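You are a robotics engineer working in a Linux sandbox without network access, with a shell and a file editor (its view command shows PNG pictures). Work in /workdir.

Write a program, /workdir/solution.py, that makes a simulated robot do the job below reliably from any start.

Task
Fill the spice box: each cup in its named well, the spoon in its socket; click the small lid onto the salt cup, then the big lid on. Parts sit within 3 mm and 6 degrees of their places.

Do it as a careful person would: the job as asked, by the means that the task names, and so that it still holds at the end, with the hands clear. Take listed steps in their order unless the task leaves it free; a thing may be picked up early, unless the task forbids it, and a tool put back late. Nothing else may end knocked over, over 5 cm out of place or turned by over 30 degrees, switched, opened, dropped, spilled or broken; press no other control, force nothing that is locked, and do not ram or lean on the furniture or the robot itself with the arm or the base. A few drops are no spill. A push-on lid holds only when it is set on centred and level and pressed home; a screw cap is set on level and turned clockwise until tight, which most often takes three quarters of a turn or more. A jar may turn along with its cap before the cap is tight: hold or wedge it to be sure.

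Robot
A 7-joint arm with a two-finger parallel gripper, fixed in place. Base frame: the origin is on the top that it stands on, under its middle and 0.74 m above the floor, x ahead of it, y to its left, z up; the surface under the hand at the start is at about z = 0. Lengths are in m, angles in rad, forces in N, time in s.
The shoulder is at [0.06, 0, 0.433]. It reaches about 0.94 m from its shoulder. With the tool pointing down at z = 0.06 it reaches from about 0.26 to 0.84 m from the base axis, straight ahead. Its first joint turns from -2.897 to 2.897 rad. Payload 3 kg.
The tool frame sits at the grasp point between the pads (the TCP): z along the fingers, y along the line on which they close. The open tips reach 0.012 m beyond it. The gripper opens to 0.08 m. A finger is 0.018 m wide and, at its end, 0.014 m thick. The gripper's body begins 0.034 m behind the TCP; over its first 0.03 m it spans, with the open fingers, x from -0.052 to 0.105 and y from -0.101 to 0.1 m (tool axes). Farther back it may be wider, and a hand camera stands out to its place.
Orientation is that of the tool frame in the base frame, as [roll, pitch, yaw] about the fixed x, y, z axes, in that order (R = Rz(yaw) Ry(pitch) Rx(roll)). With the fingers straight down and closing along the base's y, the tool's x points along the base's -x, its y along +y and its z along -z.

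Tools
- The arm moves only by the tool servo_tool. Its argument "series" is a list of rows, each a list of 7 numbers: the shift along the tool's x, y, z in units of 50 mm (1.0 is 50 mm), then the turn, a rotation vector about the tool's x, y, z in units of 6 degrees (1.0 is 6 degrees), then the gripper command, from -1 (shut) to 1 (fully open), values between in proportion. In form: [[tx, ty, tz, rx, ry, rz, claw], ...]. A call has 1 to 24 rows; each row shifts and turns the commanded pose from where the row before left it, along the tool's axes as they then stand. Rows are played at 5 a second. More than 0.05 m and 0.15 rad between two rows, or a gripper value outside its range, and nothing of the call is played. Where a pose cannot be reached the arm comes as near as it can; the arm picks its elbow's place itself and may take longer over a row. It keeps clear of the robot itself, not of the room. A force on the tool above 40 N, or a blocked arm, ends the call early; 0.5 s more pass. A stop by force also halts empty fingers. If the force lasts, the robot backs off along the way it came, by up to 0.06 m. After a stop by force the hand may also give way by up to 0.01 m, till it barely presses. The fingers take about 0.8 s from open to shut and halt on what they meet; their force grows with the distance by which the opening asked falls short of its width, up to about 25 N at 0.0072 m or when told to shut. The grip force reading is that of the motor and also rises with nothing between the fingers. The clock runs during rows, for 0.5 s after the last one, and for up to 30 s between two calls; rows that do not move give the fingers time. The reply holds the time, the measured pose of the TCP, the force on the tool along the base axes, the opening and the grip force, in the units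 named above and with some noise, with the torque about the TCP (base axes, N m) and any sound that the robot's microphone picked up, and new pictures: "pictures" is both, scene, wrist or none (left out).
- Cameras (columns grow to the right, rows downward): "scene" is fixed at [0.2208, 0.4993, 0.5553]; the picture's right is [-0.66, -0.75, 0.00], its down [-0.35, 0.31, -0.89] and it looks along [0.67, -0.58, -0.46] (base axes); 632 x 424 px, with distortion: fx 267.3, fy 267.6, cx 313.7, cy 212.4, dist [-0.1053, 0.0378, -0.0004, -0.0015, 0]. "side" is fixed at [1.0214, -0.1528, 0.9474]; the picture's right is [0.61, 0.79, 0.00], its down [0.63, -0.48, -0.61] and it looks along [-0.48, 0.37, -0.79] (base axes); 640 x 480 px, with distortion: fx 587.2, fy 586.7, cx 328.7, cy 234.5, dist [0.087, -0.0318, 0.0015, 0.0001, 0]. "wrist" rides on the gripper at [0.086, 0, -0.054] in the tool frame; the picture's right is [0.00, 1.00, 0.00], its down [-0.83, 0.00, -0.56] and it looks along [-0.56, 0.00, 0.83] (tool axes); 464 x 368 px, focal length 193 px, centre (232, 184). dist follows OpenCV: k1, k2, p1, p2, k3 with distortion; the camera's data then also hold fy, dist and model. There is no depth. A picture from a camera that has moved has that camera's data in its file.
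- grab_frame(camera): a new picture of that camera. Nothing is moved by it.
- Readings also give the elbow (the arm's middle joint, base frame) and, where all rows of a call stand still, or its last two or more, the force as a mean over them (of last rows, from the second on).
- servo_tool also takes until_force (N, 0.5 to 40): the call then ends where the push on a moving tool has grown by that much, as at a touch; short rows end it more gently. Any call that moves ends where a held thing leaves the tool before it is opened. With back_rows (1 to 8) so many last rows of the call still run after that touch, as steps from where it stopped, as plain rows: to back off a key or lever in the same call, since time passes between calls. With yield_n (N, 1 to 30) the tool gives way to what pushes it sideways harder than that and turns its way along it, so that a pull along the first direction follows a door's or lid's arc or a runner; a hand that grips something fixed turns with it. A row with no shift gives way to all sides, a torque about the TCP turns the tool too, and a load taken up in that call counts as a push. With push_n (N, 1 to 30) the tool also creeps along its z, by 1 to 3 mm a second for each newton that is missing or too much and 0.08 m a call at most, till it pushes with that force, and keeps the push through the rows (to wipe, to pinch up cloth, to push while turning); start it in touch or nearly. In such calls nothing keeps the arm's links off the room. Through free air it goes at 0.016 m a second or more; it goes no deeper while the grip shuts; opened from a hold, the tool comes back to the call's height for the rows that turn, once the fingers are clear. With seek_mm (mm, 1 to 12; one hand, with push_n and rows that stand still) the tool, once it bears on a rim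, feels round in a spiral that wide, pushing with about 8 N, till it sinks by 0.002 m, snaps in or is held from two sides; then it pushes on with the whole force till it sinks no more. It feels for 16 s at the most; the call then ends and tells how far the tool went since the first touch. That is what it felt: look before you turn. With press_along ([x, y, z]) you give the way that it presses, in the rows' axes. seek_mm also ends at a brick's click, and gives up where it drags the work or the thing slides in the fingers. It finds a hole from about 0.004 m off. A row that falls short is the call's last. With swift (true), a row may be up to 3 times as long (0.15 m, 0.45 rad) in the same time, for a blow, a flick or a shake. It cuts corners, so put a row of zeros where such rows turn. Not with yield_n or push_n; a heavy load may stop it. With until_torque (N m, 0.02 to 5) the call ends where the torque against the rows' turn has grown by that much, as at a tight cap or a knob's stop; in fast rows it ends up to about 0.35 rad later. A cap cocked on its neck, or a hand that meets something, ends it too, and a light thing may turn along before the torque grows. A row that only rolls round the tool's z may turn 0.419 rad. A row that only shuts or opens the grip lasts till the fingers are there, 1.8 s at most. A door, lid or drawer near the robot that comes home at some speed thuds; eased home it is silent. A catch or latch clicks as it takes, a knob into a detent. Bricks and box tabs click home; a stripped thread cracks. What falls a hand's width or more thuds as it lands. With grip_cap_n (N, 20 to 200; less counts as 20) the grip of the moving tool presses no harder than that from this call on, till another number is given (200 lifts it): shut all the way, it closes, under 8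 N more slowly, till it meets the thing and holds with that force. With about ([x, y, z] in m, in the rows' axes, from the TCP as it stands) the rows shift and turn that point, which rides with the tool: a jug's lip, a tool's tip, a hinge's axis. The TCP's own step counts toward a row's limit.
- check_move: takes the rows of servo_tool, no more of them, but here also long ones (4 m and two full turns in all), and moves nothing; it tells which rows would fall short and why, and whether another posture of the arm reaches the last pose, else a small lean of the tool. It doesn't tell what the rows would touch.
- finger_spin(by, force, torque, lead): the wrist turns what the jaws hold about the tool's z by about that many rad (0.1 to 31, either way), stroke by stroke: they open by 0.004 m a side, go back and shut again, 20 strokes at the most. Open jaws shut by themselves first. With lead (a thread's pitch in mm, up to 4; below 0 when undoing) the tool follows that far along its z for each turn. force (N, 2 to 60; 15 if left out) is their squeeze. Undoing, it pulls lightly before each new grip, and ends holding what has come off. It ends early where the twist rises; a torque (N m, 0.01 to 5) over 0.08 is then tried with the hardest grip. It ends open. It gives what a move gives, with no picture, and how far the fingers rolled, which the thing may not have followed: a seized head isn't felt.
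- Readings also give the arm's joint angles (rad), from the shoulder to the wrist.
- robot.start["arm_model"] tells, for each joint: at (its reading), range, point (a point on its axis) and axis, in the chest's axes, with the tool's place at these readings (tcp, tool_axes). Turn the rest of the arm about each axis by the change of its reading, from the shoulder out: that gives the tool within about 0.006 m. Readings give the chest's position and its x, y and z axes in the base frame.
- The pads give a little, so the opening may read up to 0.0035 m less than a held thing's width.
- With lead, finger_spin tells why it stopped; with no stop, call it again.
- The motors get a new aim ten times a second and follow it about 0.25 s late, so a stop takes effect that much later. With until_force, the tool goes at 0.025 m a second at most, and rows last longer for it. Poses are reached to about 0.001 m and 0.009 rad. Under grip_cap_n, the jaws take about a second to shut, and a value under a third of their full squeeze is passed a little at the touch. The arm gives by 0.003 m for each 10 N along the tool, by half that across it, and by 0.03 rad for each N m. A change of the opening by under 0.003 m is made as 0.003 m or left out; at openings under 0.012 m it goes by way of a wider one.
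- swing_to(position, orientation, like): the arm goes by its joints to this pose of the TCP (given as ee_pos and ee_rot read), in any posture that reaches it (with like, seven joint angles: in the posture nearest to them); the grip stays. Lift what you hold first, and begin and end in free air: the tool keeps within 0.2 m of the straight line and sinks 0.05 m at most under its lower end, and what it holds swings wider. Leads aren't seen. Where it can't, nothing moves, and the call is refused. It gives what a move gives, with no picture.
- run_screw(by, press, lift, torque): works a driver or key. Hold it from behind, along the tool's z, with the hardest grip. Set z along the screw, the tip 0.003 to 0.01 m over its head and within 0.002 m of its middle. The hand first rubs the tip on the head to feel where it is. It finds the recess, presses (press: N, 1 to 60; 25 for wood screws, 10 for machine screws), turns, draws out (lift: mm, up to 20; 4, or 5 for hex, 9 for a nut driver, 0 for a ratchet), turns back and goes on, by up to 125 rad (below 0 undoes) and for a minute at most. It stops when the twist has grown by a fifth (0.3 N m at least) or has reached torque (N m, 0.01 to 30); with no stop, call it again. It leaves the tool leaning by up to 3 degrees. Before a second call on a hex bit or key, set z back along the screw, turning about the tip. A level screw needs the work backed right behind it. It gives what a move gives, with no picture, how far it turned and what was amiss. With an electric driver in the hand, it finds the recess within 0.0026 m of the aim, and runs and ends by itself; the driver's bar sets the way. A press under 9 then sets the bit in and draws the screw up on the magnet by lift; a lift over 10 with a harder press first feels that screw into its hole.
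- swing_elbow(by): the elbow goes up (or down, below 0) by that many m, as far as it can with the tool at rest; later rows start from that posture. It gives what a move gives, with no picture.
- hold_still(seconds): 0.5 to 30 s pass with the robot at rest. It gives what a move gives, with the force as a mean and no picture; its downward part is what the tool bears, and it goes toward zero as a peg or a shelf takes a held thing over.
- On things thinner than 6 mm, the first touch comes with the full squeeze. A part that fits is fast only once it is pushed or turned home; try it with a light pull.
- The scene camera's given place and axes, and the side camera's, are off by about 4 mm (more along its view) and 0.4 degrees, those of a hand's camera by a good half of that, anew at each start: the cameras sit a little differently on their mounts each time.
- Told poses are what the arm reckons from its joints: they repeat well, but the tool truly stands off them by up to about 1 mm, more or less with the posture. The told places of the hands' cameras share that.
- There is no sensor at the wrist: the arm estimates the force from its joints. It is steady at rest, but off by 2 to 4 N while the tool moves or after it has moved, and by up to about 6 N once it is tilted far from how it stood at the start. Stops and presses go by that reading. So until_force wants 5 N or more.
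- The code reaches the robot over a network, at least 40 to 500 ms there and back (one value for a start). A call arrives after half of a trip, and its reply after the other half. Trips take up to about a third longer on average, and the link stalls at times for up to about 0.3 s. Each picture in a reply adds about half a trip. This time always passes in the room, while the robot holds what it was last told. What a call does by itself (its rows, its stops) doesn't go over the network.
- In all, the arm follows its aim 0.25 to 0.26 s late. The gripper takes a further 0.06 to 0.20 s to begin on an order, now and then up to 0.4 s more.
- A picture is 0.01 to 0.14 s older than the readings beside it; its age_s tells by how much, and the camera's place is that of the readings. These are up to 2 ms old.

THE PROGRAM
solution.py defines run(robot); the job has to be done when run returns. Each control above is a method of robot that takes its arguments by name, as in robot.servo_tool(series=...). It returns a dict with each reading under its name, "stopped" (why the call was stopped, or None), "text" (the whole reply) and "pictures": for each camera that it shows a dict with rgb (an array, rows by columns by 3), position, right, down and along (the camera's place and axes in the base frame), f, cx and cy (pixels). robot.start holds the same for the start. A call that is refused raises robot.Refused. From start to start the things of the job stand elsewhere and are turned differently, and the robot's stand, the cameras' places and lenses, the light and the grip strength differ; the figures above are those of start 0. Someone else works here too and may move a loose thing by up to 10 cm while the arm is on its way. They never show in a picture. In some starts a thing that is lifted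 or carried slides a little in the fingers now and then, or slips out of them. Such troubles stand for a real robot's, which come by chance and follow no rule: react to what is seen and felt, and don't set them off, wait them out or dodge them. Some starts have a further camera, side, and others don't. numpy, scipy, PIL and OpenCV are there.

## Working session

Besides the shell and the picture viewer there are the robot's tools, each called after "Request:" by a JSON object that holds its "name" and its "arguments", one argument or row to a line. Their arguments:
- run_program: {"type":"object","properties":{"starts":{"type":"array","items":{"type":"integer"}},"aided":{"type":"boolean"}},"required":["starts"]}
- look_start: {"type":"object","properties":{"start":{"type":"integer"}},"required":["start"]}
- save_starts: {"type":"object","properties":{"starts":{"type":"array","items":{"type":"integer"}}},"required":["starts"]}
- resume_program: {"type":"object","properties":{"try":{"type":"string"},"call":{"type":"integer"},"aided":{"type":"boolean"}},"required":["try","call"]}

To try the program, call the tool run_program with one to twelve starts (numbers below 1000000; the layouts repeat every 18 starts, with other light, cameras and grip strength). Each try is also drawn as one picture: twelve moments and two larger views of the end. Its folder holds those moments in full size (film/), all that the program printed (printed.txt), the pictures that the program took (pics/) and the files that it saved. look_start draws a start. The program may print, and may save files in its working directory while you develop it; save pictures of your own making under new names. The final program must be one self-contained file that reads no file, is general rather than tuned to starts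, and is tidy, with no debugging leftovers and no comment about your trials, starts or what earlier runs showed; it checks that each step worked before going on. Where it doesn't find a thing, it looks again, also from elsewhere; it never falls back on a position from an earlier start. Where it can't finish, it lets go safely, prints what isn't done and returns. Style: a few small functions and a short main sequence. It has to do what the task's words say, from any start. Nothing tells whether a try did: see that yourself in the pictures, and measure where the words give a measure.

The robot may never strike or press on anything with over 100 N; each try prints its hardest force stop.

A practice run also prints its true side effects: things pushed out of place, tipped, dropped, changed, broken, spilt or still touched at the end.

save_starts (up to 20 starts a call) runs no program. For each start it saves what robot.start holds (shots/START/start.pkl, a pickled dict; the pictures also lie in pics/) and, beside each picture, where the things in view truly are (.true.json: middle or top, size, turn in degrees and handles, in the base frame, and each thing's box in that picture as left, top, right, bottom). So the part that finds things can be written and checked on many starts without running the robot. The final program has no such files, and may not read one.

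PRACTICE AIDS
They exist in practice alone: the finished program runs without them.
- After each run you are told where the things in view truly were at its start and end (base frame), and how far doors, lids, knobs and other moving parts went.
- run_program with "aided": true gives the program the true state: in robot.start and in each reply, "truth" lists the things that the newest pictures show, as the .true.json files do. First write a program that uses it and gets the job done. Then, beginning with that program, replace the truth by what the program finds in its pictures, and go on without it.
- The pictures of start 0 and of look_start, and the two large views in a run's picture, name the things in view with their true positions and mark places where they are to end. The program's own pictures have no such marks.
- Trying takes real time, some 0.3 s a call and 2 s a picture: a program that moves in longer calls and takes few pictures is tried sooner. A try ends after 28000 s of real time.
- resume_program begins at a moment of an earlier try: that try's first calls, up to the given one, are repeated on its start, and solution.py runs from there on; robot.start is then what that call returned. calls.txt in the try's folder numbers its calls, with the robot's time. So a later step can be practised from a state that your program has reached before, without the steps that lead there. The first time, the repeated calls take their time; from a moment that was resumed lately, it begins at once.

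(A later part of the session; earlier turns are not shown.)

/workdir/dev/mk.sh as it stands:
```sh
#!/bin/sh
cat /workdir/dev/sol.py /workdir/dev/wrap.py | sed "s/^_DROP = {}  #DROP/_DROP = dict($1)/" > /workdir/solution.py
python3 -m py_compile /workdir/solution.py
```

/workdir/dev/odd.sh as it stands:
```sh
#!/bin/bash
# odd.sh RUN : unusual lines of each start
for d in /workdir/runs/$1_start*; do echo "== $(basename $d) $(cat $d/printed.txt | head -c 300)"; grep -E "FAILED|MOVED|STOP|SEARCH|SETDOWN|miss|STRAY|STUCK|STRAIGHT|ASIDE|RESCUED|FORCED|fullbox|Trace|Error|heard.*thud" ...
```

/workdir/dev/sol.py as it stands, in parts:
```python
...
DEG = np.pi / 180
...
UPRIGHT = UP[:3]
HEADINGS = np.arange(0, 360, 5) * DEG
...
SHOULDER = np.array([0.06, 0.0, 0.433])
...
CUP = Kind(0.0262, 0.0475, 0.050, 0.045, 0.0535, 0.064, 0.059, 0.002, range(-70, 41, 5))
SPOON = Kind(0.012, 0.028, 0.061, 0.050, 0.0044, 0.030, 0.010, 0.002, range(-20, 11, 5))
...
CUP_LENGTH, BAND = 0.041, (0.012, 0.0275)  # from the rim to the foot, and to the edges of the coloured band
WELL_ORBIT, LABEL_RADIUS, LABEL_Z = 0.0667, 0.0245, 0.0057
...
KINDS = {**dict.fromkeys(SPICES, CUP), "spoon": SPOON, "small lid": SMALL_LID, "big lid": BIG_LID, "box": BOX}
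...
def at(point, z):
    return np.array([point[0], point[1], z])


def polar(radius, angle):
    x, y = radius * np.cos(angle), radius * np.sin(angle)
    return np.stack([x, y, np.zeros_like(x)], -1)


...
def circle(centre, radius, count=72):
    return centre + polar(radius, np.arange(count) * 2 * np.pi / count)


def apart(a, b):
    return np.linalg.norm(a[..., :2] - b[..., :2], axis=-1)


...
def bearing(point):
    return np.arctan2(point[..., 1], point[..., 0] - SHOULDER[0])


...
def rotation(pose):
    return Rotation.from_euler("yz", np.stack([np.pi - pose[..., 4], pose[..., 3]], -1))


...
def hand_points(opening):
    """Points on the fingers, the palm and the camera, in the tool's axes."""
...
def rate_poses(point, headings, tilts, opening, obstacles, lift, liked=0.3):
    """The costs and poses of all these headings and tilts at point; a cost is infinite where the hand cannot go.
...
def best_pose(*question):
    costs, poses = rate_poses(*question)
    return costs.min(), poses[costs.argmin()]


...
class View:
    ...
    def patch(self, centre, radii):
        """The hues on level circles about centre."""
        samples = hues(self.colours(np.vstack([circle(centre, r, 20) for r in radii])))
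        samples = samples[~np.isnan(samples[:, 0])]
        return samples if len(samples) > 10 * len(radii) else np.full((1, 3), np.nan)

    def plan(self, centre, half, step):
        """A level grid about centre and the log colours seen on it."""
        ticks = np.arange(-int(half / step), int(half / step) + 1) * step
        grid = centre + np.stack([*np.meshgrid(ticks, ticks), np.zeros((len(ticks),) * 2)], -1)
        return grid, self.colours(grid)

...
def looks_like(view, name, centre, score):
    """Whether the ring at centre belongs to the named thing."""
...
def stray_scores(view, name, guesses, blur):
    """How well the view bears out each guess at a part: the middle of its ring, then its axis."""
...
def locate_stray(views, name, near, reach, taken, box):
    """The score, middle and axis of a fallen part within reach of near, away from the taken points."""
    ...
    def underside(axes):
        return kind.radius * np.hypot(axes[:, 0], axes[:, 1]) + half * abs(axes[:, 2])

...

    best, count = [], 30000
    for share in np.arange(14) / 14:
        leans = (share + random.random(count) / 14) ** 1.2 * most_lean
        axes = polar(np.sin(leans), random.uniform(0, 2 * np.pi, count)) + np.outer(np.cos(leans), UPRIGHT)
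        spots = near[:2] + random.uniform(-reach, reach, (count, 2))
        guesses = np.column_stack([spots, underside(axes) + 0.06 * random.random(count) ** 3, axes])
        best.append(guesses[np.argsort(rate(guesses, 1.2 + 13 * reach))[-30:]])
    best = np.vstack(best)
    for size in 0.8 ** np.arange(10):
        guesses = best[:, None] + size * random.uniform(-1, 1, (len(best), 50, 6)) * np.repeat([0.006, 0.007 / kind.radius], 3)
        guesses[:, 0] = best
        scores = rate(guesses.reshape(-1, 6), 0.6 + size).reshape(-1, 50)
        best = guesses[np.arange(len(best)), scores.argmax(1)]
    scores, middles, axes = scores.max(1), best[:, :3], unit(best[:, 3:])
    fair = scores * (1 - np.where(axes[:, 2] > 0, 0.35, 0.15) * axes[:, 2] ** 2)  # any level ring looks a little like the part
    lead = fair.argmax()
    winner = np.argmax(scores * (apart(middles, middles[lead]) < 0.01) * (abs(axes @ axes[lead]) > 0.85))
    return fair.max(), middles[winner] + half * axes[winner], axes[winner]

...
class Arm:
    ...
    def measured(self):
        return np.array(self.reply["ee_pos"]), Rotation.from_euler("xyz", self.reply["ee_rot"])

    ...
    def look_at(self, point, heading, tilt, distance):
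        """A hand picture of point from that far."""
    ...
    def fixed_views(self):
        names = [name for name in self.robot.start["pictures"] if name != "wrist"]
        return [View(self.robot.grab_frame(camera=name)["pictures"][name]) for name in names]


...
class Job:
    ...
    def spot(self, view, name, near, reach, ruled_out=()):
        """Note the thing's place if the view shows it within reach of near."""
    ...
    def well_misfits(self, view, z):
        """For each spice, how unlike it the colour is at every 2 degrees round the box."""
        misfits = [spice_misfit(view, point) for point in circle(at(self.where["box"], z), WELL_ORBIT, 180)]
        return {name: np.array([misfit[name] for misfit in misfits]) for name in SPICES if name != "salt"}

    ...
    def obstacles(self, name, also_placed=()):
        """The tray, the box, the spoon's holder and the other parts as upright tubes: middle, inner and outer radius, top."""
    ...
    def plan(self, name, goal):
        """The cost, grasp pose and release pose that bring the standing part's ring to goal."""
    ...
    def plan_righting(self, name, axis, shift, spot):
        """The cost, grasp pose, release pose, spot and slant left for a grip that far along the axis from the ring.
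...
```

```bash
cd /workdir; sed -n 701,1100p dev/sol.py
```

```text
    def calibrate(self, views, least):
        """Fit the hand camera's mount and the box's pose to views from all sides; True if they agree that well."""

        def outline(values, rims=True):
            for view in views:
                view.mount = values[4:]
            loops = [loop for view in views for loop in self.box_outline(view, values[:3], values[3])]
            return [loop for loop in loops if rims or not loop[2]]

        values = [*self.where["box"][:2], self.box_yaw, LABEL_RADIUS, *self.arm.mount]
        spread = [0.01, 0.01, 0.1, 0.0003, 0.004, 0.004, 0.008, 0.005, 0.005, 0.005]
        values, _ = fit(lambda values: outline(values, rims=False), values, spread, (14, 8, 4))
        values, support = fit(outline, values, spread, (4, 3, 2))
        if support > least:
            self.where["box"], self.box_yaw, self.arm.mount = at(values, BOX.z), values[2], values[4:]
        return support > least

    def study_box(self, least):
        """Go round the box to read its labels and to calibrate; False if it did not stay put meanwhile."""
        ahead = bearing(self.where["box"])
        views = [self.find("box", ahead - 85 * DEG, 0.0)]
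        self.read_labels(views[0])
        for turn, distance in ((-85, 0.14), (0, 0.22), (95, 0.22), (95, 0.14), (180, 0.22)):
            views.append(self.arm.look_at(self.where["box"], ahead + turn * DEG, 0.0, distance))
        agreed = self.calibrate(views, least)
        if agreed:
            self.find_socket(views)
            self.balance_white(views)
        return agreed

    def refit_box(self, view):
        """Update the box's pose if the view shows it about where it was; True if so."""
        guess = [*self.where["box"][:2], self.box_yaw]
        values, support = fit(lambda box: self.box_outline(view, box), guess, [0.003, 0.003, 0.03])
        if support > 0.5:
            self.where["box"], self.box_yaw = at(values, BOX.z), values[2]
        return support > 0.5

    def measure_box(self, heading, tilt):
        """Update the box's pose from a full view, following it if it has been moved or turned."""
        last = self.where["box"]
        view = self.find("box", heading, tilt)
        if apart(self.where["box"], last) > 0.006:
            labels, cups = self.well_misfits(view, LABEL_Z), self.well_misfits(view, CUP.z)
            shifted = [np.roll((cups if name in self.placed else labels)[name], -round(self.angles[name] / (2 * DEG))) for name in labels]
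            self.box_yaw = gaussian_filter1d(sum(shifted), 3, mode="wrap").argmin() * 2 * DEG
        self.refit_box(view)

    def survey(self):
        """Find every thing, read the labels and calibrate the hand camera."""
        views = self.arm.fixed_views()
        for name in ("box", "big lid", *SPICES):
            any(self.spot(view, name, self.where.get("box", self.bench), 0.6) for view in views)
        if "box" not in self.where:
            self.search("box", self.bench)
        lookalikes = []
        while not any(self.study_box(least) for least in (0.8, 0.8, 0.7, 0.5)):
            lookalikes.append(self.where["box"])
            if len(lookalikes) > 2:
                raise Stuck("the box does not fit its pictures")
            self.search("box", self.bench, lookalikes)
        self.bench = self.where["box"]
        cups = [self.where[name] for name in SPICES if name in self.where]
        tray = np.median(cups, 0) if cups else self.where["box"]
        view = self.arm.look_at(tray, bearing(tray) + 10 * DEG, 0.0, 0.32)
        for name in (*SPICES, "small lid", "spoon"):
            if not self.spot(view, name, tray, 0.3):
                self.search(name, self.where.get("small lid", tray))
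        if "big lid" not in self.where:
            self.search("big lid", self.where["box"])

    # ------------------------------------------------------------ planning

    def obstacles(self, name, also_placed=()):
        """The tray, the box, the spoon's holder and the other parts as upright tubes: middle, inner and outer radius, top."""
        tubes = [(SHOULDER, -1, 2.0, TRAY_RIM if name in SPICES else TRAY_FLOOR)]
        tubes.append((self.where["box"], BOX.radius - 0.001, BOX.radius + 0.002, BOX.top))
        tubes.append((self.where["spoon"], -1, SPOON.radius, SPOON.z))
        for other, kind in KINDS.items():
            if other not in (name, "box"):
                centre = self.place_of(other) if other in (*self.placed, *also_placed) else self.where[other]
                tubes.append((centre, -1, kind.radius + 0.001, kind.top + centre[2] - kind.z))
        return tubes

    def plan(self, name, goal):
        """The cost, grasp pose and release pose that bring the standing part's ring to goal."""
        kind, obstacles = KINDS[name], self.obstacles(name)
        from_headings = to_headings = self.box_yaw + HEADINGS
        if kind is SPOON:
            from_headings = self.spoon_yaw + np.array([0, np.pi])
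            to_headings = self.box_yaw + self.angles[name] + np.array([-0.5, 0.5]) * np.pi
        plans = []
        for tilt in np.array(kind.tilts) * DEG:
            above = (kind.grip_z - kind.z + 0.006 * abs(tilt)) * UPRIGHT
            put_cost, release = best_pose(goal + above, to_headings, [tilt], kind.width, obstacles, 0.04)
            twist = release[3] - bearing(release) + self.misses % 3
            pick_cost, grasp = best_pose(self.where[name] + above, from_headings, [tilt], kind.opening, obstacles, 0.012, twist)
            plans.append((pick_cost + put_cost, grasp, release))
        return min(plans, key=lambda plan: plan[0])

    def goal_of(self, name):
        """Where the part's ring is let go; the spoon slides down the last of its socket by itself."""
        return self.place_of(name) + [0, 0, 0.015 * (name == "spoon")]

    def can_wait(self, name):
        """Whether the hand still gets to the cup's well once all the others are filled."""
        obstacles, tilts = self.obstacles(name, SPICES), np.arange(-20, 11, 5) * DEG
        return best_pose(self.place_of(name), self.box_yaw + HEADINGS, tilts, CUP.width, obstacles, 0.04)[0] < np.inf

    def urgency(self, name):
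        """Fallen cups come first and those that cannot wait, then the easiest and nearest, which clear the way."""
        if name in self.lost or name not in SPICES:
            return np.inf
        effort = min(self.plan(name, self.goal_of(name))[0], 10) + 20 * apart(self.where[name], self.where["box"])
        return 10 * (not self.can_wait(name)) - effort

    def free_spots(self, name):
        """The spots that parts like this were taken from and that nothing else has come near."""
        _, *others = self.obstacles(name)
        spots = [spot for spot, kind in self.vacant if kind is KINDS[name]]
        return [spot for spot in spots if all(apart(spot, centre) - radius > KINDS[name].radius + 0.008 for centre, _, radius, _ in others)]

    def plan_righting(self, name, axis, shift, spot):
        """The cost, grasp pose, release pose, spot and slant left for a grip that far along the axis from the ring.

        A cup rocks upright from a small slant by itself; an upturned one is laid on its side first.
        """
        kind, obstacles, tilts = KINDS[name], self.obstacles(name), np.array(KINDS[name].tilts) * DEG
        point = self.where[name] + shift * axis + 0.005 * UPRIGHT
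        picks, grasps = rate_poses(point, HEADINGS, tilts, kind.opening, obstacles, 0.012, 0.3 + self.misses % 3)
        puts, releases = rate_poses(at(spot, max(kind.z + shift + 0.005, 0.033)), HEADINGS, tilts, kind.width, obstacles, 0.04)
        skews = abs(polar(1.0, grasps[:, 3] + np.pi / 2) @ axis)
        in_hand = grasps[:, 4] + np.arctan2(polar(1.0, grasps[:, 3]) @ axis, axis[2])
        clears_palm = (shift + CUP_LENGTH / 2) * np.cos(in_hand) > -0.002
        picks += np.where((skews < 0.3) & clears_palm, 15 * skews + 100 * max(-shift * axis[2], 0), np.inf)
        slants = np.arccos(np.cos(in_hand[:, None] - releases[:, 4])) / DEG
        costs = picks[:, None] + puts + np.interp(slants, [0, 25, 37, 40, 115, 120], [0, 1.5, 5, 25, 28, 50])
        pick, put = np.unravel_index(costs.argmin(), costs.shape)
        return costs.min() + 5 * abs(apart(spot, SHOULDER) - 0.5), grasps[pick], releases[put], spot, slants[pick, put]

    def plan_aside(self, name, axis, spots):
        """The grasp pose, release pose and spot that best stand the part up; a missed grip gives way to another."""
        kind, plans = KINDS[name], []
        for shift in (-0.005, -0.02, -0.036) if kind is CUP else (kind.grip_z - kind.z - 0.004,):
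            plans += sorted((self.plan_righting(name, axis, shift, spot) for spot in spots), key=lambda plan: plan[0])[:1]
        plans = sorted((plan for plan in plans if plan[0] < np.inf), key=lambda plan: plan[0])
        if not plans:
            raise Stuck(f"the {name} is out of the hand's reach")
        _, grasp, release, spot, slant = plans[self.misses % len(plans)]
        if slant > max(40, np.arccos(axis[2]) / DEG - 30) and apart(spot, grasp) < 0.04:
            raise Stuck(f"there is no room to stand the {name} up")
        return grasp, release, spot

    def route(self, name):
        """The plan to the part's place or, if no one grip suits both ends, to a free spot on the way."""
        cost, grasp, release = self.plan(name, self.goal_of(name))
        if cost < np.inf:
            return grasp, release, None
        spots = [spot for spot in self.free_spots(name) if name in SPICES and apart(spot, self.where[name]) > 0.03]
        return self.plan_aside(name, UPRIGHT, spots)

    # ------------------------------------------------------------ handling

    def measure_part(self, name):
        """Update the part's place from a close view with the hand turned as it will grasp."""
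        kind = KINDS[name]
        if kind is SPOON:
            self.find(name, unwind(self.arm.pose[3], self.where[name]), 0.0)
            ahead = self.arm.pose[3]
            view = self.arm.look_at(at(self.where[name], 0.048) + polar(0.035, ahead), ahead, 0.0, 0.12)
            self.where[name], self.spoon_yaw = spoon_bowl(view, self.where[name])
            return
        try:
            grasp = self.route(name)[0]
        except Stuck:
            self.find(name, bearing(self.where[name]) + 90 * DEG, 0.0)
            grasp = self.route(name)[0]
        view = self.find(name, *grasp[3:])
        self.where[name], _ = fit_part(view, kind, self.where[name], [0.005, 0.005, 0.0001])

    def draw_nearer(self, name):
        """Drag the big lid towards the base with the fingertips until its knob is in easy reach."""
        arm = self.arm
        for _ in range(8):
            self.find(name, bearing(self.where[name]), 0.0)
            radius, ahead = apart(self.where[name], SHOULDER), bearing(self.where[name])
            if radius < EASY_REACH:
                return
            touch = np.array([*at(SHOULDER, 0.04) + polar(min(radius - 0.045, 0.83), ahead), ahead + 178 * DEG, -35 * DEG])
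            arm.claw = -1.0
            arm.travel(touch + 0.035 * UP)
            if arm.probe(touch - 0.012 * UP, 7):
                press = arm.pose + (arm.measured()[0][2] - arm.pose[2] - 0.006) * UP
                arm.move(press, press - level(0.04, ahead), step=0.021)
            arm.rise()
            self.where[name] = self.where[name] - polar(0.03, ahead)

    def pick(self, name, grasp):
        """Take the part and lift it.  Returns the way from the TCP to its ring (ahead, left, up), or None."""
        arm, kind = self.arm, KINDS[name]
        approach = max(0.09 - grasp[2], 0.04) * UP
        if reach_margin((grasp + approach)[None])[0] < 0.01:
            approach[:3] = -rotation(grasp).apply(approach[:3])
        arm.claw = kind.opening / 0.04 - 1
        arm.travel(grasp + approach)
        if not arm.probe(grasp, 6) or arm.pose[2] < grasp[2] + 0.003:
            arm.grip(0.0)
        self.misses = 0 if arm.holds(kind) else self.misses + 1
        if self.misses:
            arm.grip(kind.opening)
            arm.move(grasp + approach)
            return None
        gap = self.where[name] - arm.measured()[0]
        arm.load, self.rest = kind, off_stand(grasp, kind.radius + 0.02)
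        arm.move(grasp + 0.008 * UP, self.rest + 0.008 * UP, self.rest + 0.012 * UP, self.rest + approach, step=0.015)
        return np.array([gap @ polar(1.0, grasp[3]), 0.0, gap[2]])

    def set_down(self, pose):
        """Stand the held part on what lies under pose, and let go."""
        opening = self.arm.load.opening
        self.arm.travel(pose + 0.04 * UP)
        self.arm.probe(pose - 0.016 * UP, 6)
        self.arm.grip(opening)
        self.arm.rise()

    def poke(self, kind, aim):
        """Lower the held part at aim; True if it went home."""
        arm = self.arm
        if not arm.probe(aim + 0.02 * UP, 7):
            lag = at(arm.pose[:3] - arm.measured()[0], 0.0)
            arm.probe(aim + np.append(lag, [0, 0]) - 0.006 * UP * (kind is not SPOON), 6)
        short = arm.measured()[0][2] - aim[2]
        if kind.knob and (short < 0.013 or arm.clicked):
            arm.probe(arm.pose - 0.016 * UP, 24)
        return arm.clicked if kind.knob else short < 0.006

    def seat(self, name, release, offset, attempt):
        """Carry the held part to its place and feel round for the way in; True once it is let go there."""
        arm, kind = self.arm, KINDS[name]

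        def home():
            return np.array([*self.goal_of(name) - Rotation.from_euler("z", release[3]).apply(offset), *release[3:]])

        hover = max(0.035, 0.105 - home()[2]) * UP
        arm.travel(home() + hover)
        if kind is not BIG_LID and not self.refit_box(arm.look()):
            self.measure_box(*release[3:])
            arm.travel(home() + hover)
        arm.clicked = False
        for step in (0, *range(1 + attempt % 3 * 5, 6 + attempt % 3 * 5)):
            if self.poke(kind, home() + level(0.0011 * np.sqrt(step), release[3] + 2.4 * step - 2.1)):
                arm.grip(kind.release)
                arm.rise()
                return True
            arm.move(arm.pose + max(home()[2] + 0.022 - arm.pose[2], 0.005) * UP, step=0.01)
        return False

    def seen_in_place(self, name, heading):
        """Whether a new, slanting view shows the part sitting in its place."""
        kind = KINDS[name]
        view = self.arm.look_at(self.place_of(name), heading, 0.0, 0.2)
        if kind is not BIG_LID and not self.refit_box(view):
            return False
        place = self.place_of(name)
        if kind is SPOON:
            return has_brass(view, place)
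        centre, support = fit_part(view, kind, place, [0.002, 0.002, 0.0003])
        return support > 0.6 and apart(centre, place) < (0.006 if kind is BIG_LID else 0.003)

    def in_place(self, name):
        """Whether the part is seen in its place; glare can hide it from one side."""
        return any(self.seen_in_place(name, heading) for heading in self.arm.pose[3] + np.array([0, 90, 180]) * DEG)

    def bring(self, name, attempt):
        """Take the standing part to its place, or on its way there; True once it is in its place."""
        if name == "big lid":
            self.draw_nearer(name)
            self.measure_box(*self.route(name)[1][3:])
        self.measure_part(name)
        grasp, release, spot = self.route(name)
        self.vacant.append((off_stand(self.where[name], KINDS[name].radius + 0.02), KINDS[name]))
        offset = self.pick(name, grasp)
        if offset is None:
            return False
        if spot is None and self.seat(name, release, offset, attempt):
            if not self.in_place(name):
                raise Lost(self.place_of(name))
            return True
        self.set_down(self.rest if spot is None else release)
        self.where[name] = self.vacant[-1][0] if spot is None else spot
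        return False

    def rescue(self, name):
        """Find a part that has got away and stand it on the tray or table again; True if it fell into its place."""
        kind = KINDS[name]
        if kind is not BIG_LID and apart(self.lost[name], self.where["box"]) < 0.2:
            self.measure_box(self.arm.pose[3], 0.0)
        if kind is SPOON:
            del self.lost[name]
            return self.in_place(name)
        centre, axis = self.locate(name, self.lost[name])
        self.where[name] = self.lost[name] = centre
        upright = axis[2] > 0.995
        if upright and np.linalg.norm(centre - self.place_of(name)) < 0.004 and (kind is CUP or self.arm.clicked):
            return True
        if upright and abs(centre[2] - kind.z) < 0.006 and apart(centre, self.where["box"]) > BOX.radius:
            del self.lost[name]
            return False
        grasp, release, spot = self.plan_aside(name, UPRIGHT if upright else axis, self.free_spots(name))
        if self.pick(name, grasp) is not None:
            self.set_down(release)
            self.where[name] = self.lost[name] = spot
        return False

    def attempt(self, name, count):
        """One go at a part, which is put back if the arm gets stuck with it; True once it is in its place."""
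        try:
            if self.arm.twisted():
                self.arm.straighten()
            return self.rescue(name) if name in self.lost else self.bring(name, count)
        finally:
            if self.arm.load:
                self.set_down(self.rest)

    def deliver(self, *names):
        """Bring these parts to their places, starting over whenever a step does not work.

        A part that gives trouble again and again waits until the others are out of its way.
        """
        tries, self.arm.clicked = dict.fromkeys(names, 0), False
        while tries:
            name = min(tries, key=lambda name: (tries[name] // 5, -self.urgency(name)))
            tries[name] += 1
            try:
                if self.attempt(name, tries[name] - 1):
                    self.placed.append(name)
                    del tries[name]
            except Lost as loss:
                self.lost[name] = loss.args[0]
            except Stuck:
                if self.arm.load or tries[name] > 15:
                    raise
                tries[name] += -tries[name] % 5
            if tries.get(name, 0) >= 20:
                raise Stuck(f"the {name} does not go into its place")

    def stand_clear(self):
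        """Lower what is still held onto whatever lies under it, and lift the hand away."""
        arm = self.arm
        with suppress(Lost):
            if arm.load:
                arm.probe(arm.pose + (0.02 - arm.pose[2]) * UP, 6)
                arm.grip(arm.load.opening)
        arm.move(within_reach(arm.pose + max(0.2 - arm.pose[2], 0) * UP))


def run(robot):
    job = Job(robot)
    try:
        job.survey()
        job.deliver(*SPICES)
        for name in ("spoon", "small lid", "big lid"):
            job.deliver(name)
    except (Stuck, robot.Refused) as trouble:
        left = [name for name in KINDS if name != "box" and name not in job.placed]
        print(f"Stopped: {trouble}. Not in place: {', '.join(left)}.")
    job.stand_clear()
```

```bash
cd /workdir; awk 'length>120{print NR": "length": "$0}' dev/sol.py
```

```text
155: 125:     half = np.vstack([np.stack(np.meshgrid(*[np.linspace(*side) for side in block]), -1).reshape(-1, 3) for block in blocks])
178: 132:     costs = 400 * np.maximum(0.008 - room, 0) + 200 * np.maximum(0.025 - reach, 0) + 0.3 * abs(twist - liked) + 3 * abs(poses[:, 4])
209: 121:     """A picture with its camera; mount is the camera's true shift and turn from its told place, tint its colour cast."""
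355: 128:     spice, rim, ground = (view.patch(centre, radii)[:, 2] for radii in ((0.005, 0.011, 0.016), (0.0257, 0.0267), (0.034, 0.04)))
361: 126:     points = np.vstack([circle(at(centre, z), WELL_ORBIT + out, 60) for z in (LABEL_Z, 0.04) for out in (-0.012, 0.0, 0.012)])
401: 132:         arcs = [ring, -ring, ring - CUP_LENGTH * UPRIGHT, -ring - CUP_LENGTH * UPRIGHT, *(ring - depth * UPRIGHT for depth in BAND)]
410: 125:         arcs, weights = [kind.radius * arc, -kind.radius * arc, kind.knob[2] * UPRIGHT - kind.knob[0] * arc], np.ones((1, 3))
427: 124:         free = (np.linalg.norm(middles[:, None] - taken, axis=-1) > 0.04).all(1) & (middles[:, 2] > floor + underside(axes))
430: 127:         return free * np.mean([stray_scores(view, name, rings, blur * np.sqrt(kind.radius / CUP.radius)) for view in views], 0)
441: 127:         guesses = best[:, None] + size * random.uniform(-1, 1, (len(best), 50, 6)) * np.repeat([0.006, 0.007 / kind.radius], 3)
446: 127:     fair = scores * (1 - np.where(axes[:, 2] > 0, 0.35, 0.15) * axes[:, 2] ** 2)  # any level ring looks a little like the part
511: 121:             self.pose = np.array([*start + line * (line @ (self.measured()[0] - start)) / (line @ line), *self.pose[3:]])
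517: 123:         """Rise, swing round the base at a height and radius that are free, and go to goal; True if the tool gets there."""
522: 121:         arc = [np.array([*at(SHOULDER, z) + polar(r, angle), *rest]) for r, angle, z, *rest in np.linspace(*ends, count)]
538: 136:             self.reply = self.robot.swing_to(position=pose[:3].tolist(), orientation=rotation(pose).as_euler("xyz").tolist(), like=like)
609: 127:             possible = 0.12 < apart(centre, SHOULDER) < 0.95 and all(apart(centre, place) > kind.radius for place in ruled_out)
622: 129:             if KINDS[name] is not SPOON and any(self.spot(v, name, self.bench, 0.65, ruled_out) for v in self.arm.fixed_views()):
644: 133:         others = [at(centre, top - 0.022) for centre, _, radius, top in self.obstacles(name) if kind is CUP and 0.02 < radius < 0.04]
647: 135:                 views = [self.arm.look_at(at(centre, 0.04), bearing(centre) + turn * DEG, 0.0, distance) for turn in (-85, 0, 95, 180)]
648: 126:                 score, ring, axis = locate_stray(views, name, centre, reach, np.array([SHOULDER, *others]), self.where["box"])
746: 138:             shifted = [np.roll((cups if name in self.placed else labels)[name], -round(self.angles[name] / (2 * DEG))) for name in labels]
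776: 126:         """The tray, the box, the spoon's holder and the other parts as upright tubes: middle, inner and outer radius, top."""
798: 128:             pick_cost, grasp = best_pose(self.where[name] + above, from_headings, [tilt], kind.opening, obstacles, 0.012, twist)
822: 140:         return [spot for spot in spots if all(apart(spot, centre) - radius > KINDS[name].radius + 0.008 for centre, _, radius, _ in others)]
832: 127:         puts, releases = rate_poses(at(spot, max(kind.z + shift + 0.005, 0.033)), HEADINGS, tilts, kind.width, obstacles, 0.04)
846: 122:             plans += sorted((self.plan_righting(name, axis, shift, spot) for spot in spots), key=lambda plan: plan[0])[:1]
890: 123:             touch = np.array([*at(SHOULDER, 0.04) + polar(min(radius - 0.045, 0.83), ahead), ahead + 178 * DEG, -35 * DEG])
```

```bash
cd /workdir; cat > dev/tidy1.py <<'EOF'
s = open('/workdir/dev/sol_v8.py').read()
def rep(a, b):
    global s
    assert s.count(a) == 1, (s.count(a), a)
    s = s.replace(a, b)

rep('''    half = np.vstack([np.stack(np.meshgrid(*[np.linspace(*side) for side in block]), -1).reshape(-1, 3) for block in blocks])
''', '''    half = np.array([point for block in blocks for point in product(*(np.linspace(*side) for side in block))])
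''')
rep('''    costs = 400 * np.maximum(0.008 - room, 0) + 200 * np.maximum(0.025 - reach, 0) + 0.3 * abs(twist - liked) + 3 * abs(poses[:, 4])
''', '''    tightness = 400 * np.maximum(0.008 - room, 0) + 200 * np.maximum(0.025 - reach, 0)
    costs = tightness + 0.3 * abs(twist - liked) + 3 * abs(poses[:, 4])
''')
rep('''    """A picture with its camera; mount is the camera's true shift and turn from its told place, tint its colour cast."""
''', '''    """A picture with its camera; mount is the camera's shift and turn from its told place, tint its colour cast."""
''')
rep('''    spice, rim, ground = (view.patch(centre, radii)[:, 2] for radii in ((0.005, 0.011, 0.016), (0.0257, 0.0267), (0.034, 0.04)))
''', '''    zones = (0.005, 0.011, 0.016), (0.0257, 0.0267), (0.034, 0.04)
    spice, rim, ground = (view.patch(centre, radii)[:, 2] for radii in zones)
''')
rep('''    points = np.vstack([circle(at(centre, z), WELL_ORBIT + out, 60) for z in (LABEL_Z, 0.04) for out in (-0.012, 0.0, 0.012)])
''', '''    loops = product((LABEL_Z, 0.04), (-0.012, 0.0, 0.012))
    points = np.vstack([circle(at(centre, z), WELL_ORBIT + out, 60) for z, out in loops])
''')
rep('''        arcs = [ring, -ring, ring - CUP_LENGTH * UPRIGHT, -ring - CUP_LENGTH * UPRIGHT, *(ring - depth * UPRIGHT for depth in BAND)]
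''', '''        arcs = [ring, -ring, ring - CUP_LENGTH * UPRIGHT, -ring - CUP_LENGTH * UPRIGHT]
        arcs += [ring - depth * UPRIGHT for depth in BAND]
''')
rep('''        arcs, weights = [kind.radius * arc, -kind.radius * arc, kind.knob[2] * UPRIGHT - kind.knob[0] * arc], np.ones((1, 3))
''', '''        arcs = [kind.radius * arc, -kind.radius * arc, kind.knob[2] * UPRIGHT - kind.knob[0] * arc]
        weights = np.ones((1, 3))
''')
rep('''        free = (np.linalg.norm(middles[:, None] - taken, axis=-1) > 0.04).all(1) & (middles[:, 2] > floor + underside(axes))
        free &= axes[:, 2] >= np.cos(most_lean)
        rings = np.hstack([middles + half * axes, axes])
        return free * np.mean([stray_scores(view, name, rings, blur * np.sqrt(kind.radius / CUP.radius)) for view in views], 0)
''', '''        free = (np.linalg.norm(middles[:, None] - taken, axis=-1) > 0.04).all(1)
        free &= (middles[:, 2] > floor + underside(axes)) & (axes[:, 2] >= np.cos(most_lean))
        rings, blur = np.hstack([middles + half * axes, axes]), blur * np.sqrt(kind.radius / CUP.radius)
        return free * np.mean([stray_scores(view, name, rings, blur) for view in views], 0)
''')
rep('''    best = np.vstack(best)
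    for size in 0.8 ** np.arange(10):
        guesses = best[:, None] + size * random.uniform(-1, 1, (len(best), 50, 6)) * np.repeat([0.006, 0.007 / kind.radius], 3)
''', '''    best, spread = np.vstack(best), np.repeat([0.006, 0.007 / kind.radius], 3)
    for size in 0.8 ** np.arange(10):
        guesses = best[:, None] + size * random.uniform(-1, 1, (len(best), 50, 6)) * spread
''')
rep('''    fair = scores * (1 - np.where(axes[:, 2] > 0, 0.35, 0.15) * axes[:, 2] ** 2)  # any level ring looks a little like the part
''', '''    # Any level ring looks a little like the part.
    fair = scores * (1 - np.where(axes[:, 2] > 0, 0.35, 0.15) * axes[:, 2] ** 2)
''')
rep('''            self.pose = np.array([*start + line * (line @ (self.measured()[0] - start)) / (line @ line), *self.pose[3:]])
''', '''            gone = line * (line @ (self.measured()[0] - start)) / (line @ line)
            self.pose = np.array([*start + gone, *self.pose[3:]])
''')
rep('''        """Rise, swing round the base at a height and radius that are free, and go to goal; True if the tool gets there."""
''', '''        """Rise, swing round the base at a free height and radius, and go to goal; True if the tool gets there."""
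''')
rep('''        arc = [np.array([*at(SHOULDER, z) + polar(r, angle), *rest]) for r, angle, z, *rest in np.linspace(*ends, count)]
''', '''        stations = np.linspace(*ends, count)
        arc = [np.array([*at(SHOULDER, z) + polar(r, angle), *rest]) for r, angle, z, *rest in stations]
''')
rep('''            self.reply = self.robot.swing_to(position=pose[:3].tolist(), orientation=rotation(pose).as_euler("xyz").tolist(), like=like)
''', '''            angles = rotation(pose).as_euler("xyz").tolist()
            self.reply = self.robot.swing_to(position=pose[:3].tolist(), orientation=angles, like=like)
''')
rep('''            possible = 0.12 < apart(centre, SHOULDER) < 0.95 and all(apart(centre, place) > kind.radius for place in ruled_out)
            if possible and not in_box and looks_like(view, name, centre, score):
''', '''            untried = all(apart(centre, place) > kind.radius for place in ruled_out)
            possible = 0.12 < apart(centre, SHOULDER) < 0.95 and untried and not in_box
            if possible and looks_like(view, name, centre, score):
''')
rep('''            if KINDS[name] is not SPOON and any(self.spot(v, name, self.bench, 0.65, ruled_out) for v in self.arm.fixed_views()):
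''', '''            fixed = [] if name == "spoon" else self.arm.fixed_views()
            if any(self.spot(view, name, self.bench, 0.65, ruled_out) for view in fixed):
''')
rep('''        others = [at(centre, top - 0.022) for centre, _, radius, top in self.obstacles(name) if kind is CUP and 0.02 < radius < 0.04]
''', '''        tubes = self.obstacles(name) if kind is CUP else []
        others = [at(centre, top - 0.022) for centre, _, radius, top in tubes if 0.02 < radius < 0.04]
        taken = np.array([SHOULDER, *others])
''')
rep('''                views = [self.arm.look_at(at(centre, 0.04), bearing(centre) + turn * DEG, 0.0, distance) for turn in (-85, 0, 95, 180)]
                score, ring, axis = locate_stray(views, name, centre, reach, np.array([SHOULDER, *others]), self.where["box"])
''', '''                headings = bearing(centre) + np.array([-85, 0, 95, 180]) * DEG
                views = [self.arm.look_at(at(centre, 0.04), heading, 0.0, distance) for heading in headings]
                score, ring, axis = locate_stray(views, name, centre, reach, taken, self.where["box"])
''')
rep('''            labels, cups = self.well_misfits(view, LABEL_Z), self.well_misfits(view, CUP.z)
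            shifted = [np.roll((cups if name in self.placed else labels)[name], -round(self.angles[name] / (2 * DEG))) for name in labels]
''', '''            labels, cups = self.well_misfits(view, LABEL_Z), self.well_misfits(view, CUP.z)
            misfits = {name: (cups if name in self.placed else labels)[name] for name in labels}
            shifted = [np.roll(misfit, -round(self.angles[name] / (2 * DEG))) for name, misfit in misfits.items()]
''')
rep('''        """The tray, the box, the spoon's holder and the other parts as upright tubes: middle, inner and outer radius, top."""
''', '''        """The tray, box, spoon holder and other parts as upright tubes: middle, inner and outer radius, top."""
''')
rep('''            pick_cost, grasp = best_pose(self.where[name] + above, from_headings, [tilt], kind.opening, obstacles, 0.012, twist)
''', '''            point = self.where[name] + above
            pick_cost, grasp = best_pose(point, from_headings, [tilt], kind.opening, obstacles, 0.012, twist)
''')
rep('''        _, *others = self.obstacles(name)
        spots = [spot for spot, kind in self.vacant if kind is KINDS[name]]
        return [spot for spot in spots if all(apart(spot, centre) - radius > KINDS[name].radius + 0.008 for centre, _, radius, _ in others)]
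''', '''        room, others = KINDS[name].radius + 0.008, self.obstacles(name)[1:]
        spots = [spot for spot, kind in self.vacant if kind is KINDS[name]]
        return [spot for spot in spots if all(apart(spot, centre) - radius > room for centre, _, radius, _ in others)]
''')
rep('''        puts, releases = rate_poses(at(spot, max(kind.z + shift + 0.005, 0.033)), HEADINGS, tilts, kind.width, obstacles, 0.04)
''', '''        height = max(kind.z + shift + 0.005, 0.033)
        puts, releases = rate_poses(at(spot, height), HEADINGS, tilts, kind.width, obstacles, 0.04)
''')
rep('''            plans += sorted((self.plan_righting(name, axis, shift, spot) for spot in spots), key=lambda plan: plan[0])[:1]
''', '''            choices = [self.plan_righting(name, axis, shift, spot) for spot in spots]
            plans += sorted(choices, key=lambda plan: plan[0])[:1]
''')
rep('''            touch = np.array([*at(SHOULDER, 0.04) + polar(min(radius - 0.045, 0.83), ahead), ahead + 178 * DEG, -35 * DEG])
''', '''            point = at(SHOULDER, 0.04) + polar(min(radius - 0.045, 0.83), ahead)
            touch = np.array([*point, ahead + 178 * DEG, -35 * DEG])
''')
open('/workdir/dev/sol.py', 'w').write(s)
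EOF
python dev/tidy1.py && awk 'length>120{print NR": "length": "$0}' dev/sol.py; python - <<'EOF'
import sys; sys.path.insert(0,'/workdir/dev')
import numpy as np, importlib
import sol, sol_v8
a=sol.hand_points(0.05); b=sol_v8.hand_points(0.05)
print(a.shape,b.shape, np.allclose(a[np.lexsort(a.T)], b[np.lexsort(b.T)]))
import timeit
print(timeit.timeit(lambda: sol.hand_points(0.05), number=1000), timeit.timeit(lambda: sol_v8.hand_points(0.05), number=1000))
EOF
cat dev/mk.sh; cat dev/ev.sh; wc -l dev/wrap.py; cat dev/wrap.py
```

```text
(152, 3) (152, 3) True
0.09151670499704778 0.15720536300068488
#!/bin/sh
cat /workdir/dev/sol.py /workdir/dev/wrap.py | sed "s/^_DROP = {}  #DROP/_DROP = dict($1)/" > /workdir/solution.py
python3 -m py_compile /workdir/solution.py
#!/bin/bash
for r in "$@"; do ./odd.sh $r 120 | grep -E "==|FAILED|STUCK|SEARCH|STRAY|Trace|thud" | grep -v "SEARCH fennel" | awk '/^==/{printf "\n%s:",$2; next}{printf " [%s %s%s]",$2,$3,($2=="STRAY"? " "$(NF-2)"/"$NF:"")}'; done; echo
95 dev/wrap.py


# ================= development wrapper =================
import pickle as _pk, traceback as _tb
np.set_printoptions(precision=4, suppress=True, linewidth=220)
_f = open("dbg.txt", "w")
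_LOG, _TR, _S = [], {}, {"tag": "", "job": None, "t": 0, "sup": 0}
_DROP = {}  #DROP
_N = {**{n: n + " cup" for n in SPICES}, "spoon": "spice spoon", "box": "spice box", "small lid": "small lid", "big lid": "big lid"}
def _P(*a): print("%6.1f" % _S["t"], *a, file=_f, flush=True)
class _Proxy:
    def __init__(s, r):
        s.r = r; s.start = r.start; s.Refused = r.Refused; s.n = 0; s.note(r.start, "start", {})
    def note(s, rep, what, kw):
        _S["t"] = rep.get("t", _S["t"])
        for t in rep.get("truth", []):
            old = _TR.get(t["name"])
            if old and t["name"] in _N.values() and max(t["foot_top_z"][0], old["foot_top_z"][0]) < 0.0045 and np.linalg.norm(np.subtract(old["centre"], t["centre"])) > 0.004: _P("  MOVED", t["name"], old["centre"], t["centre"])
            _TR[t["name"]] = t
        j = _S["job"]
        e = {k: v for k, v in rep.items() if k not in ("text", "truth", "arm_model")}
        e.update(what=what, tag=_S["tag"], n=s.n, opts={k: v for k, v in kw.items() if k != "series"})
        if j: e["pose"] = j.arm.pose.copy()
        if rep.get("pictures"):
            e["truth"] = dict(_TR)
            if j: e.update(where=dict(j.where), yaw=j.box_yaw, angles=dict(j.angles), placed=list(j.placed), mount=j.arm.mount.copy(), pose=j.arm.pose.copy(), held=j.arm.load and _S.get('part'))
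        _LOG.append(e)
        if rep.get("stopped") and "row's line" not in rep["stopped"]: _P("  STOP", rep["stopped"][:90], rep["ee_pos"])
        if rep.get("heard"): _P("  heard", rep["heard"])
        return rep
    def __getattr__(s, name):
        def call(**kw):
            s.n += 1
            if name == "servo_tool" and _S.get("force") and _S["tag"].startswith("seat") and len(kw["series"]) > 3:
                _S["force"] = False; rows = kw["series"]; k = int(_RNG.integers(len(rows) // 4 + 1, min(len(rows), 21)))
                claw = min(rows[0][6] + (_S["job"].arm.load.width + 0.016) / 0.04, 1.0)
                kw["series"] = rows[:k] + [r[:6] + [claw] for r in (rows[k:k + 1] + [[0.0] * 7] * 6)[:min(4, 24 - k)]]
                _P("  FORCED drop at row", k, "of", len(rows))
            return s.note(getattr(s.r, name)(**kw), name, kw)
        return call
def _err(name, p):
    t = _TR.get(_N[name])
    return "" if t is None else "err %s" % ((np.array(p[:2]) - t["centre"][:2]) * 1000).round(1)
def _hook(cls, name, after=None, tag=False):
    old = getattr(cls, name)
    def new(self, *a, **k):
        prev = _S["tag"]
        if isinstance(self, Job): _S["job"] = self
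        if tag: _S["tag"] = (prev + "/" if prev else "") + name + " " + (a[0] if a and isinstance(a[0], str) else "")
        try: out = old(self, *a, **k)
        finally: _S["tag"] = prev
        if after: after(self, a, out)
        return out
    setattr(cls, name, new)
_d = lambda p: "%s h%+.0f t%+.0f r%.3f" % (p[:3].round(4), np.degrees(p[3] - bearing(p)), np.degrees(p[4]), apart(p, SHOULDER))
_hook(Job, "survey", lambda s, a, o: _P("SURVEY", {n: round(np.degrees(v + s.box_yaw)) for n, v in s.angles.items()}), True)
_hook(Job, "calibrate", lambda s, a, o: _P("mount", (s.arm.mount[:3] * 1000).round(2), np.degrees(s.arm.mount[3:]).round(2), _err("box", s.where["box"])))
_hook(Job, "search", lambda s, a, o: _P("  SEARCH", a[0], s.where[a[0]]), True)
_hook(Job, "measure_box", lambda s, a, o: _P("  fullbox"), True)
_hook(Job, "refit_box", lambda s, a, o: _P("  box", "ok" if o else "FAILED", s.where["box"][:2], "%.2f" % np.degrees(s.box_yaw), _err("box", s.where["box"]), "sup %.2f" % _S["sup"]))
_hook(Job, "measure_part", lambda s, a, o: _P("PART", a[0], s.where[a[0]], _err(a[0], s.where[a[0]]), "yaw %.0f" % np.degrees(s.spoon_yaw) if a[0] == "spoon" else "sup %.2f" % _S["sup"]), True)
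_hook(Job, "pick", lambda s, a, o: _P("  pick", "ok" if o is not None else "FAILED", _d(a[1]), "off", o if o is None else (o * 1000).round(1), "q", np.round(s.arm.reply["joint angles"], 1)), True)
_hook(Job, "seat", lambda s, a, o: _P("  seat", "ok" if o else "FAILED", _d(a[1])), True)
_hook(Job, "poke", lambda s, a, o: _P("    poke", "ok" if o else "miss", ((s.arm.measured()[0] - a[1][:3]) * 1000).round(1)))
_hook(Job, "draw_nearer", lambda s, a, o: _P("  drawn r %.3f" % apart(s.where[a[0]], SHOULDER)), True)
_hook(Job, "seen_in_place", lambda s, a, o: _P("  in_place", "ok" if o else "FAILED", "sup %.2f" % _S["sup"], _TR.get(_N[a[0]], {}).get("centre"), _TR.get(_N[a[0]], {}).get("tilt")), True)
_hook(Job, "set_down", lambda s, a, o: _P("  SETDOWN", _d(a[0])), True)
_hook(Arm, "straighten", lambda s, a, o: _P("  STRAIGHT", np.round(s.reply["joint angles"], 1)))
_hook(Job, "plan_aside", lambda s, a, o: _P("  ASIDE", _d(o[0]), "->", _d(o[1])))
_si = Stuck.__init__
def _stuck(self, *a): _si(self, *a); _P("  STUCK", *a)
Stuck.__init__ = _stuck
_hook(Job, "rescue", lambda s, a, o: _P("  RESCUED", a[0], o), True)
_hook(Arm, "take_measured", lambda s, a, o: _P("  resync", _d(s.pose), np.round(s.reply["joint angles"], 1)) if _S["job"] else None)
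_fit, _stray, _bring = fit, locate_stray, Job.bring
def fit(*a, **k):
    out = _fit(*a, **k); _S["sup"] = out[1]; return out
def _stray_line(tag, name, c, ax):
    t = _TR.get(_N[name], {"centre": [0, 0, 0]}); off = {CUP: -0.0215, SMALL_LID: 0.001, BIG_LID: 0.004}[KINDS[name]]
    _P("  " + tag, name, c, "err", ((c + off * ax - t["centre"]) * 1000).round(0), "lean %.0f true %s" % (np.degrees(np.arccos(min(ax[2], 1))), t.get("tilt")))
def locate_stray(views, name, *a):
    out = _stray(views, name, *a); _stray_line("stray %.2f" % out[0], name, out[1], out[2]); return out
_hook(Job, "locate", lambda s, a, o: _stray_line("STRAY", a[0], *o), True)
def bring(self, name, attempt):
    _S["part"] = name; _S["force"] = attempt == 0 and _RNG.random() < _DROP.get(name, _DROP.get("cup", 0) if name in SPICES else 0)
    return _bring(self, name, attempt)
Job.bring = bring
_run = run
def run(robot):
    global _RNG
    _RNG = np.random.default_rng(int(robot.start["pictures"]["wrist"]["rgb"].sum()))
    try: _run(_Proxy(robot))
    except Exception:
        _P(_tb.format_exc()); print(_tb.format_exc()[-400:])
    finally: _pk.dump(_LOG, open("log.pkl", "wb"))
```

```bash
cd /workdir; cp dev/sol.py dev/sol_v9.py; dev/mk.sh "cup=0.12, **{'small lid':0.2}"; ls runs | tail -3
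```

```text
036_start160
036_start161
036_start165
```

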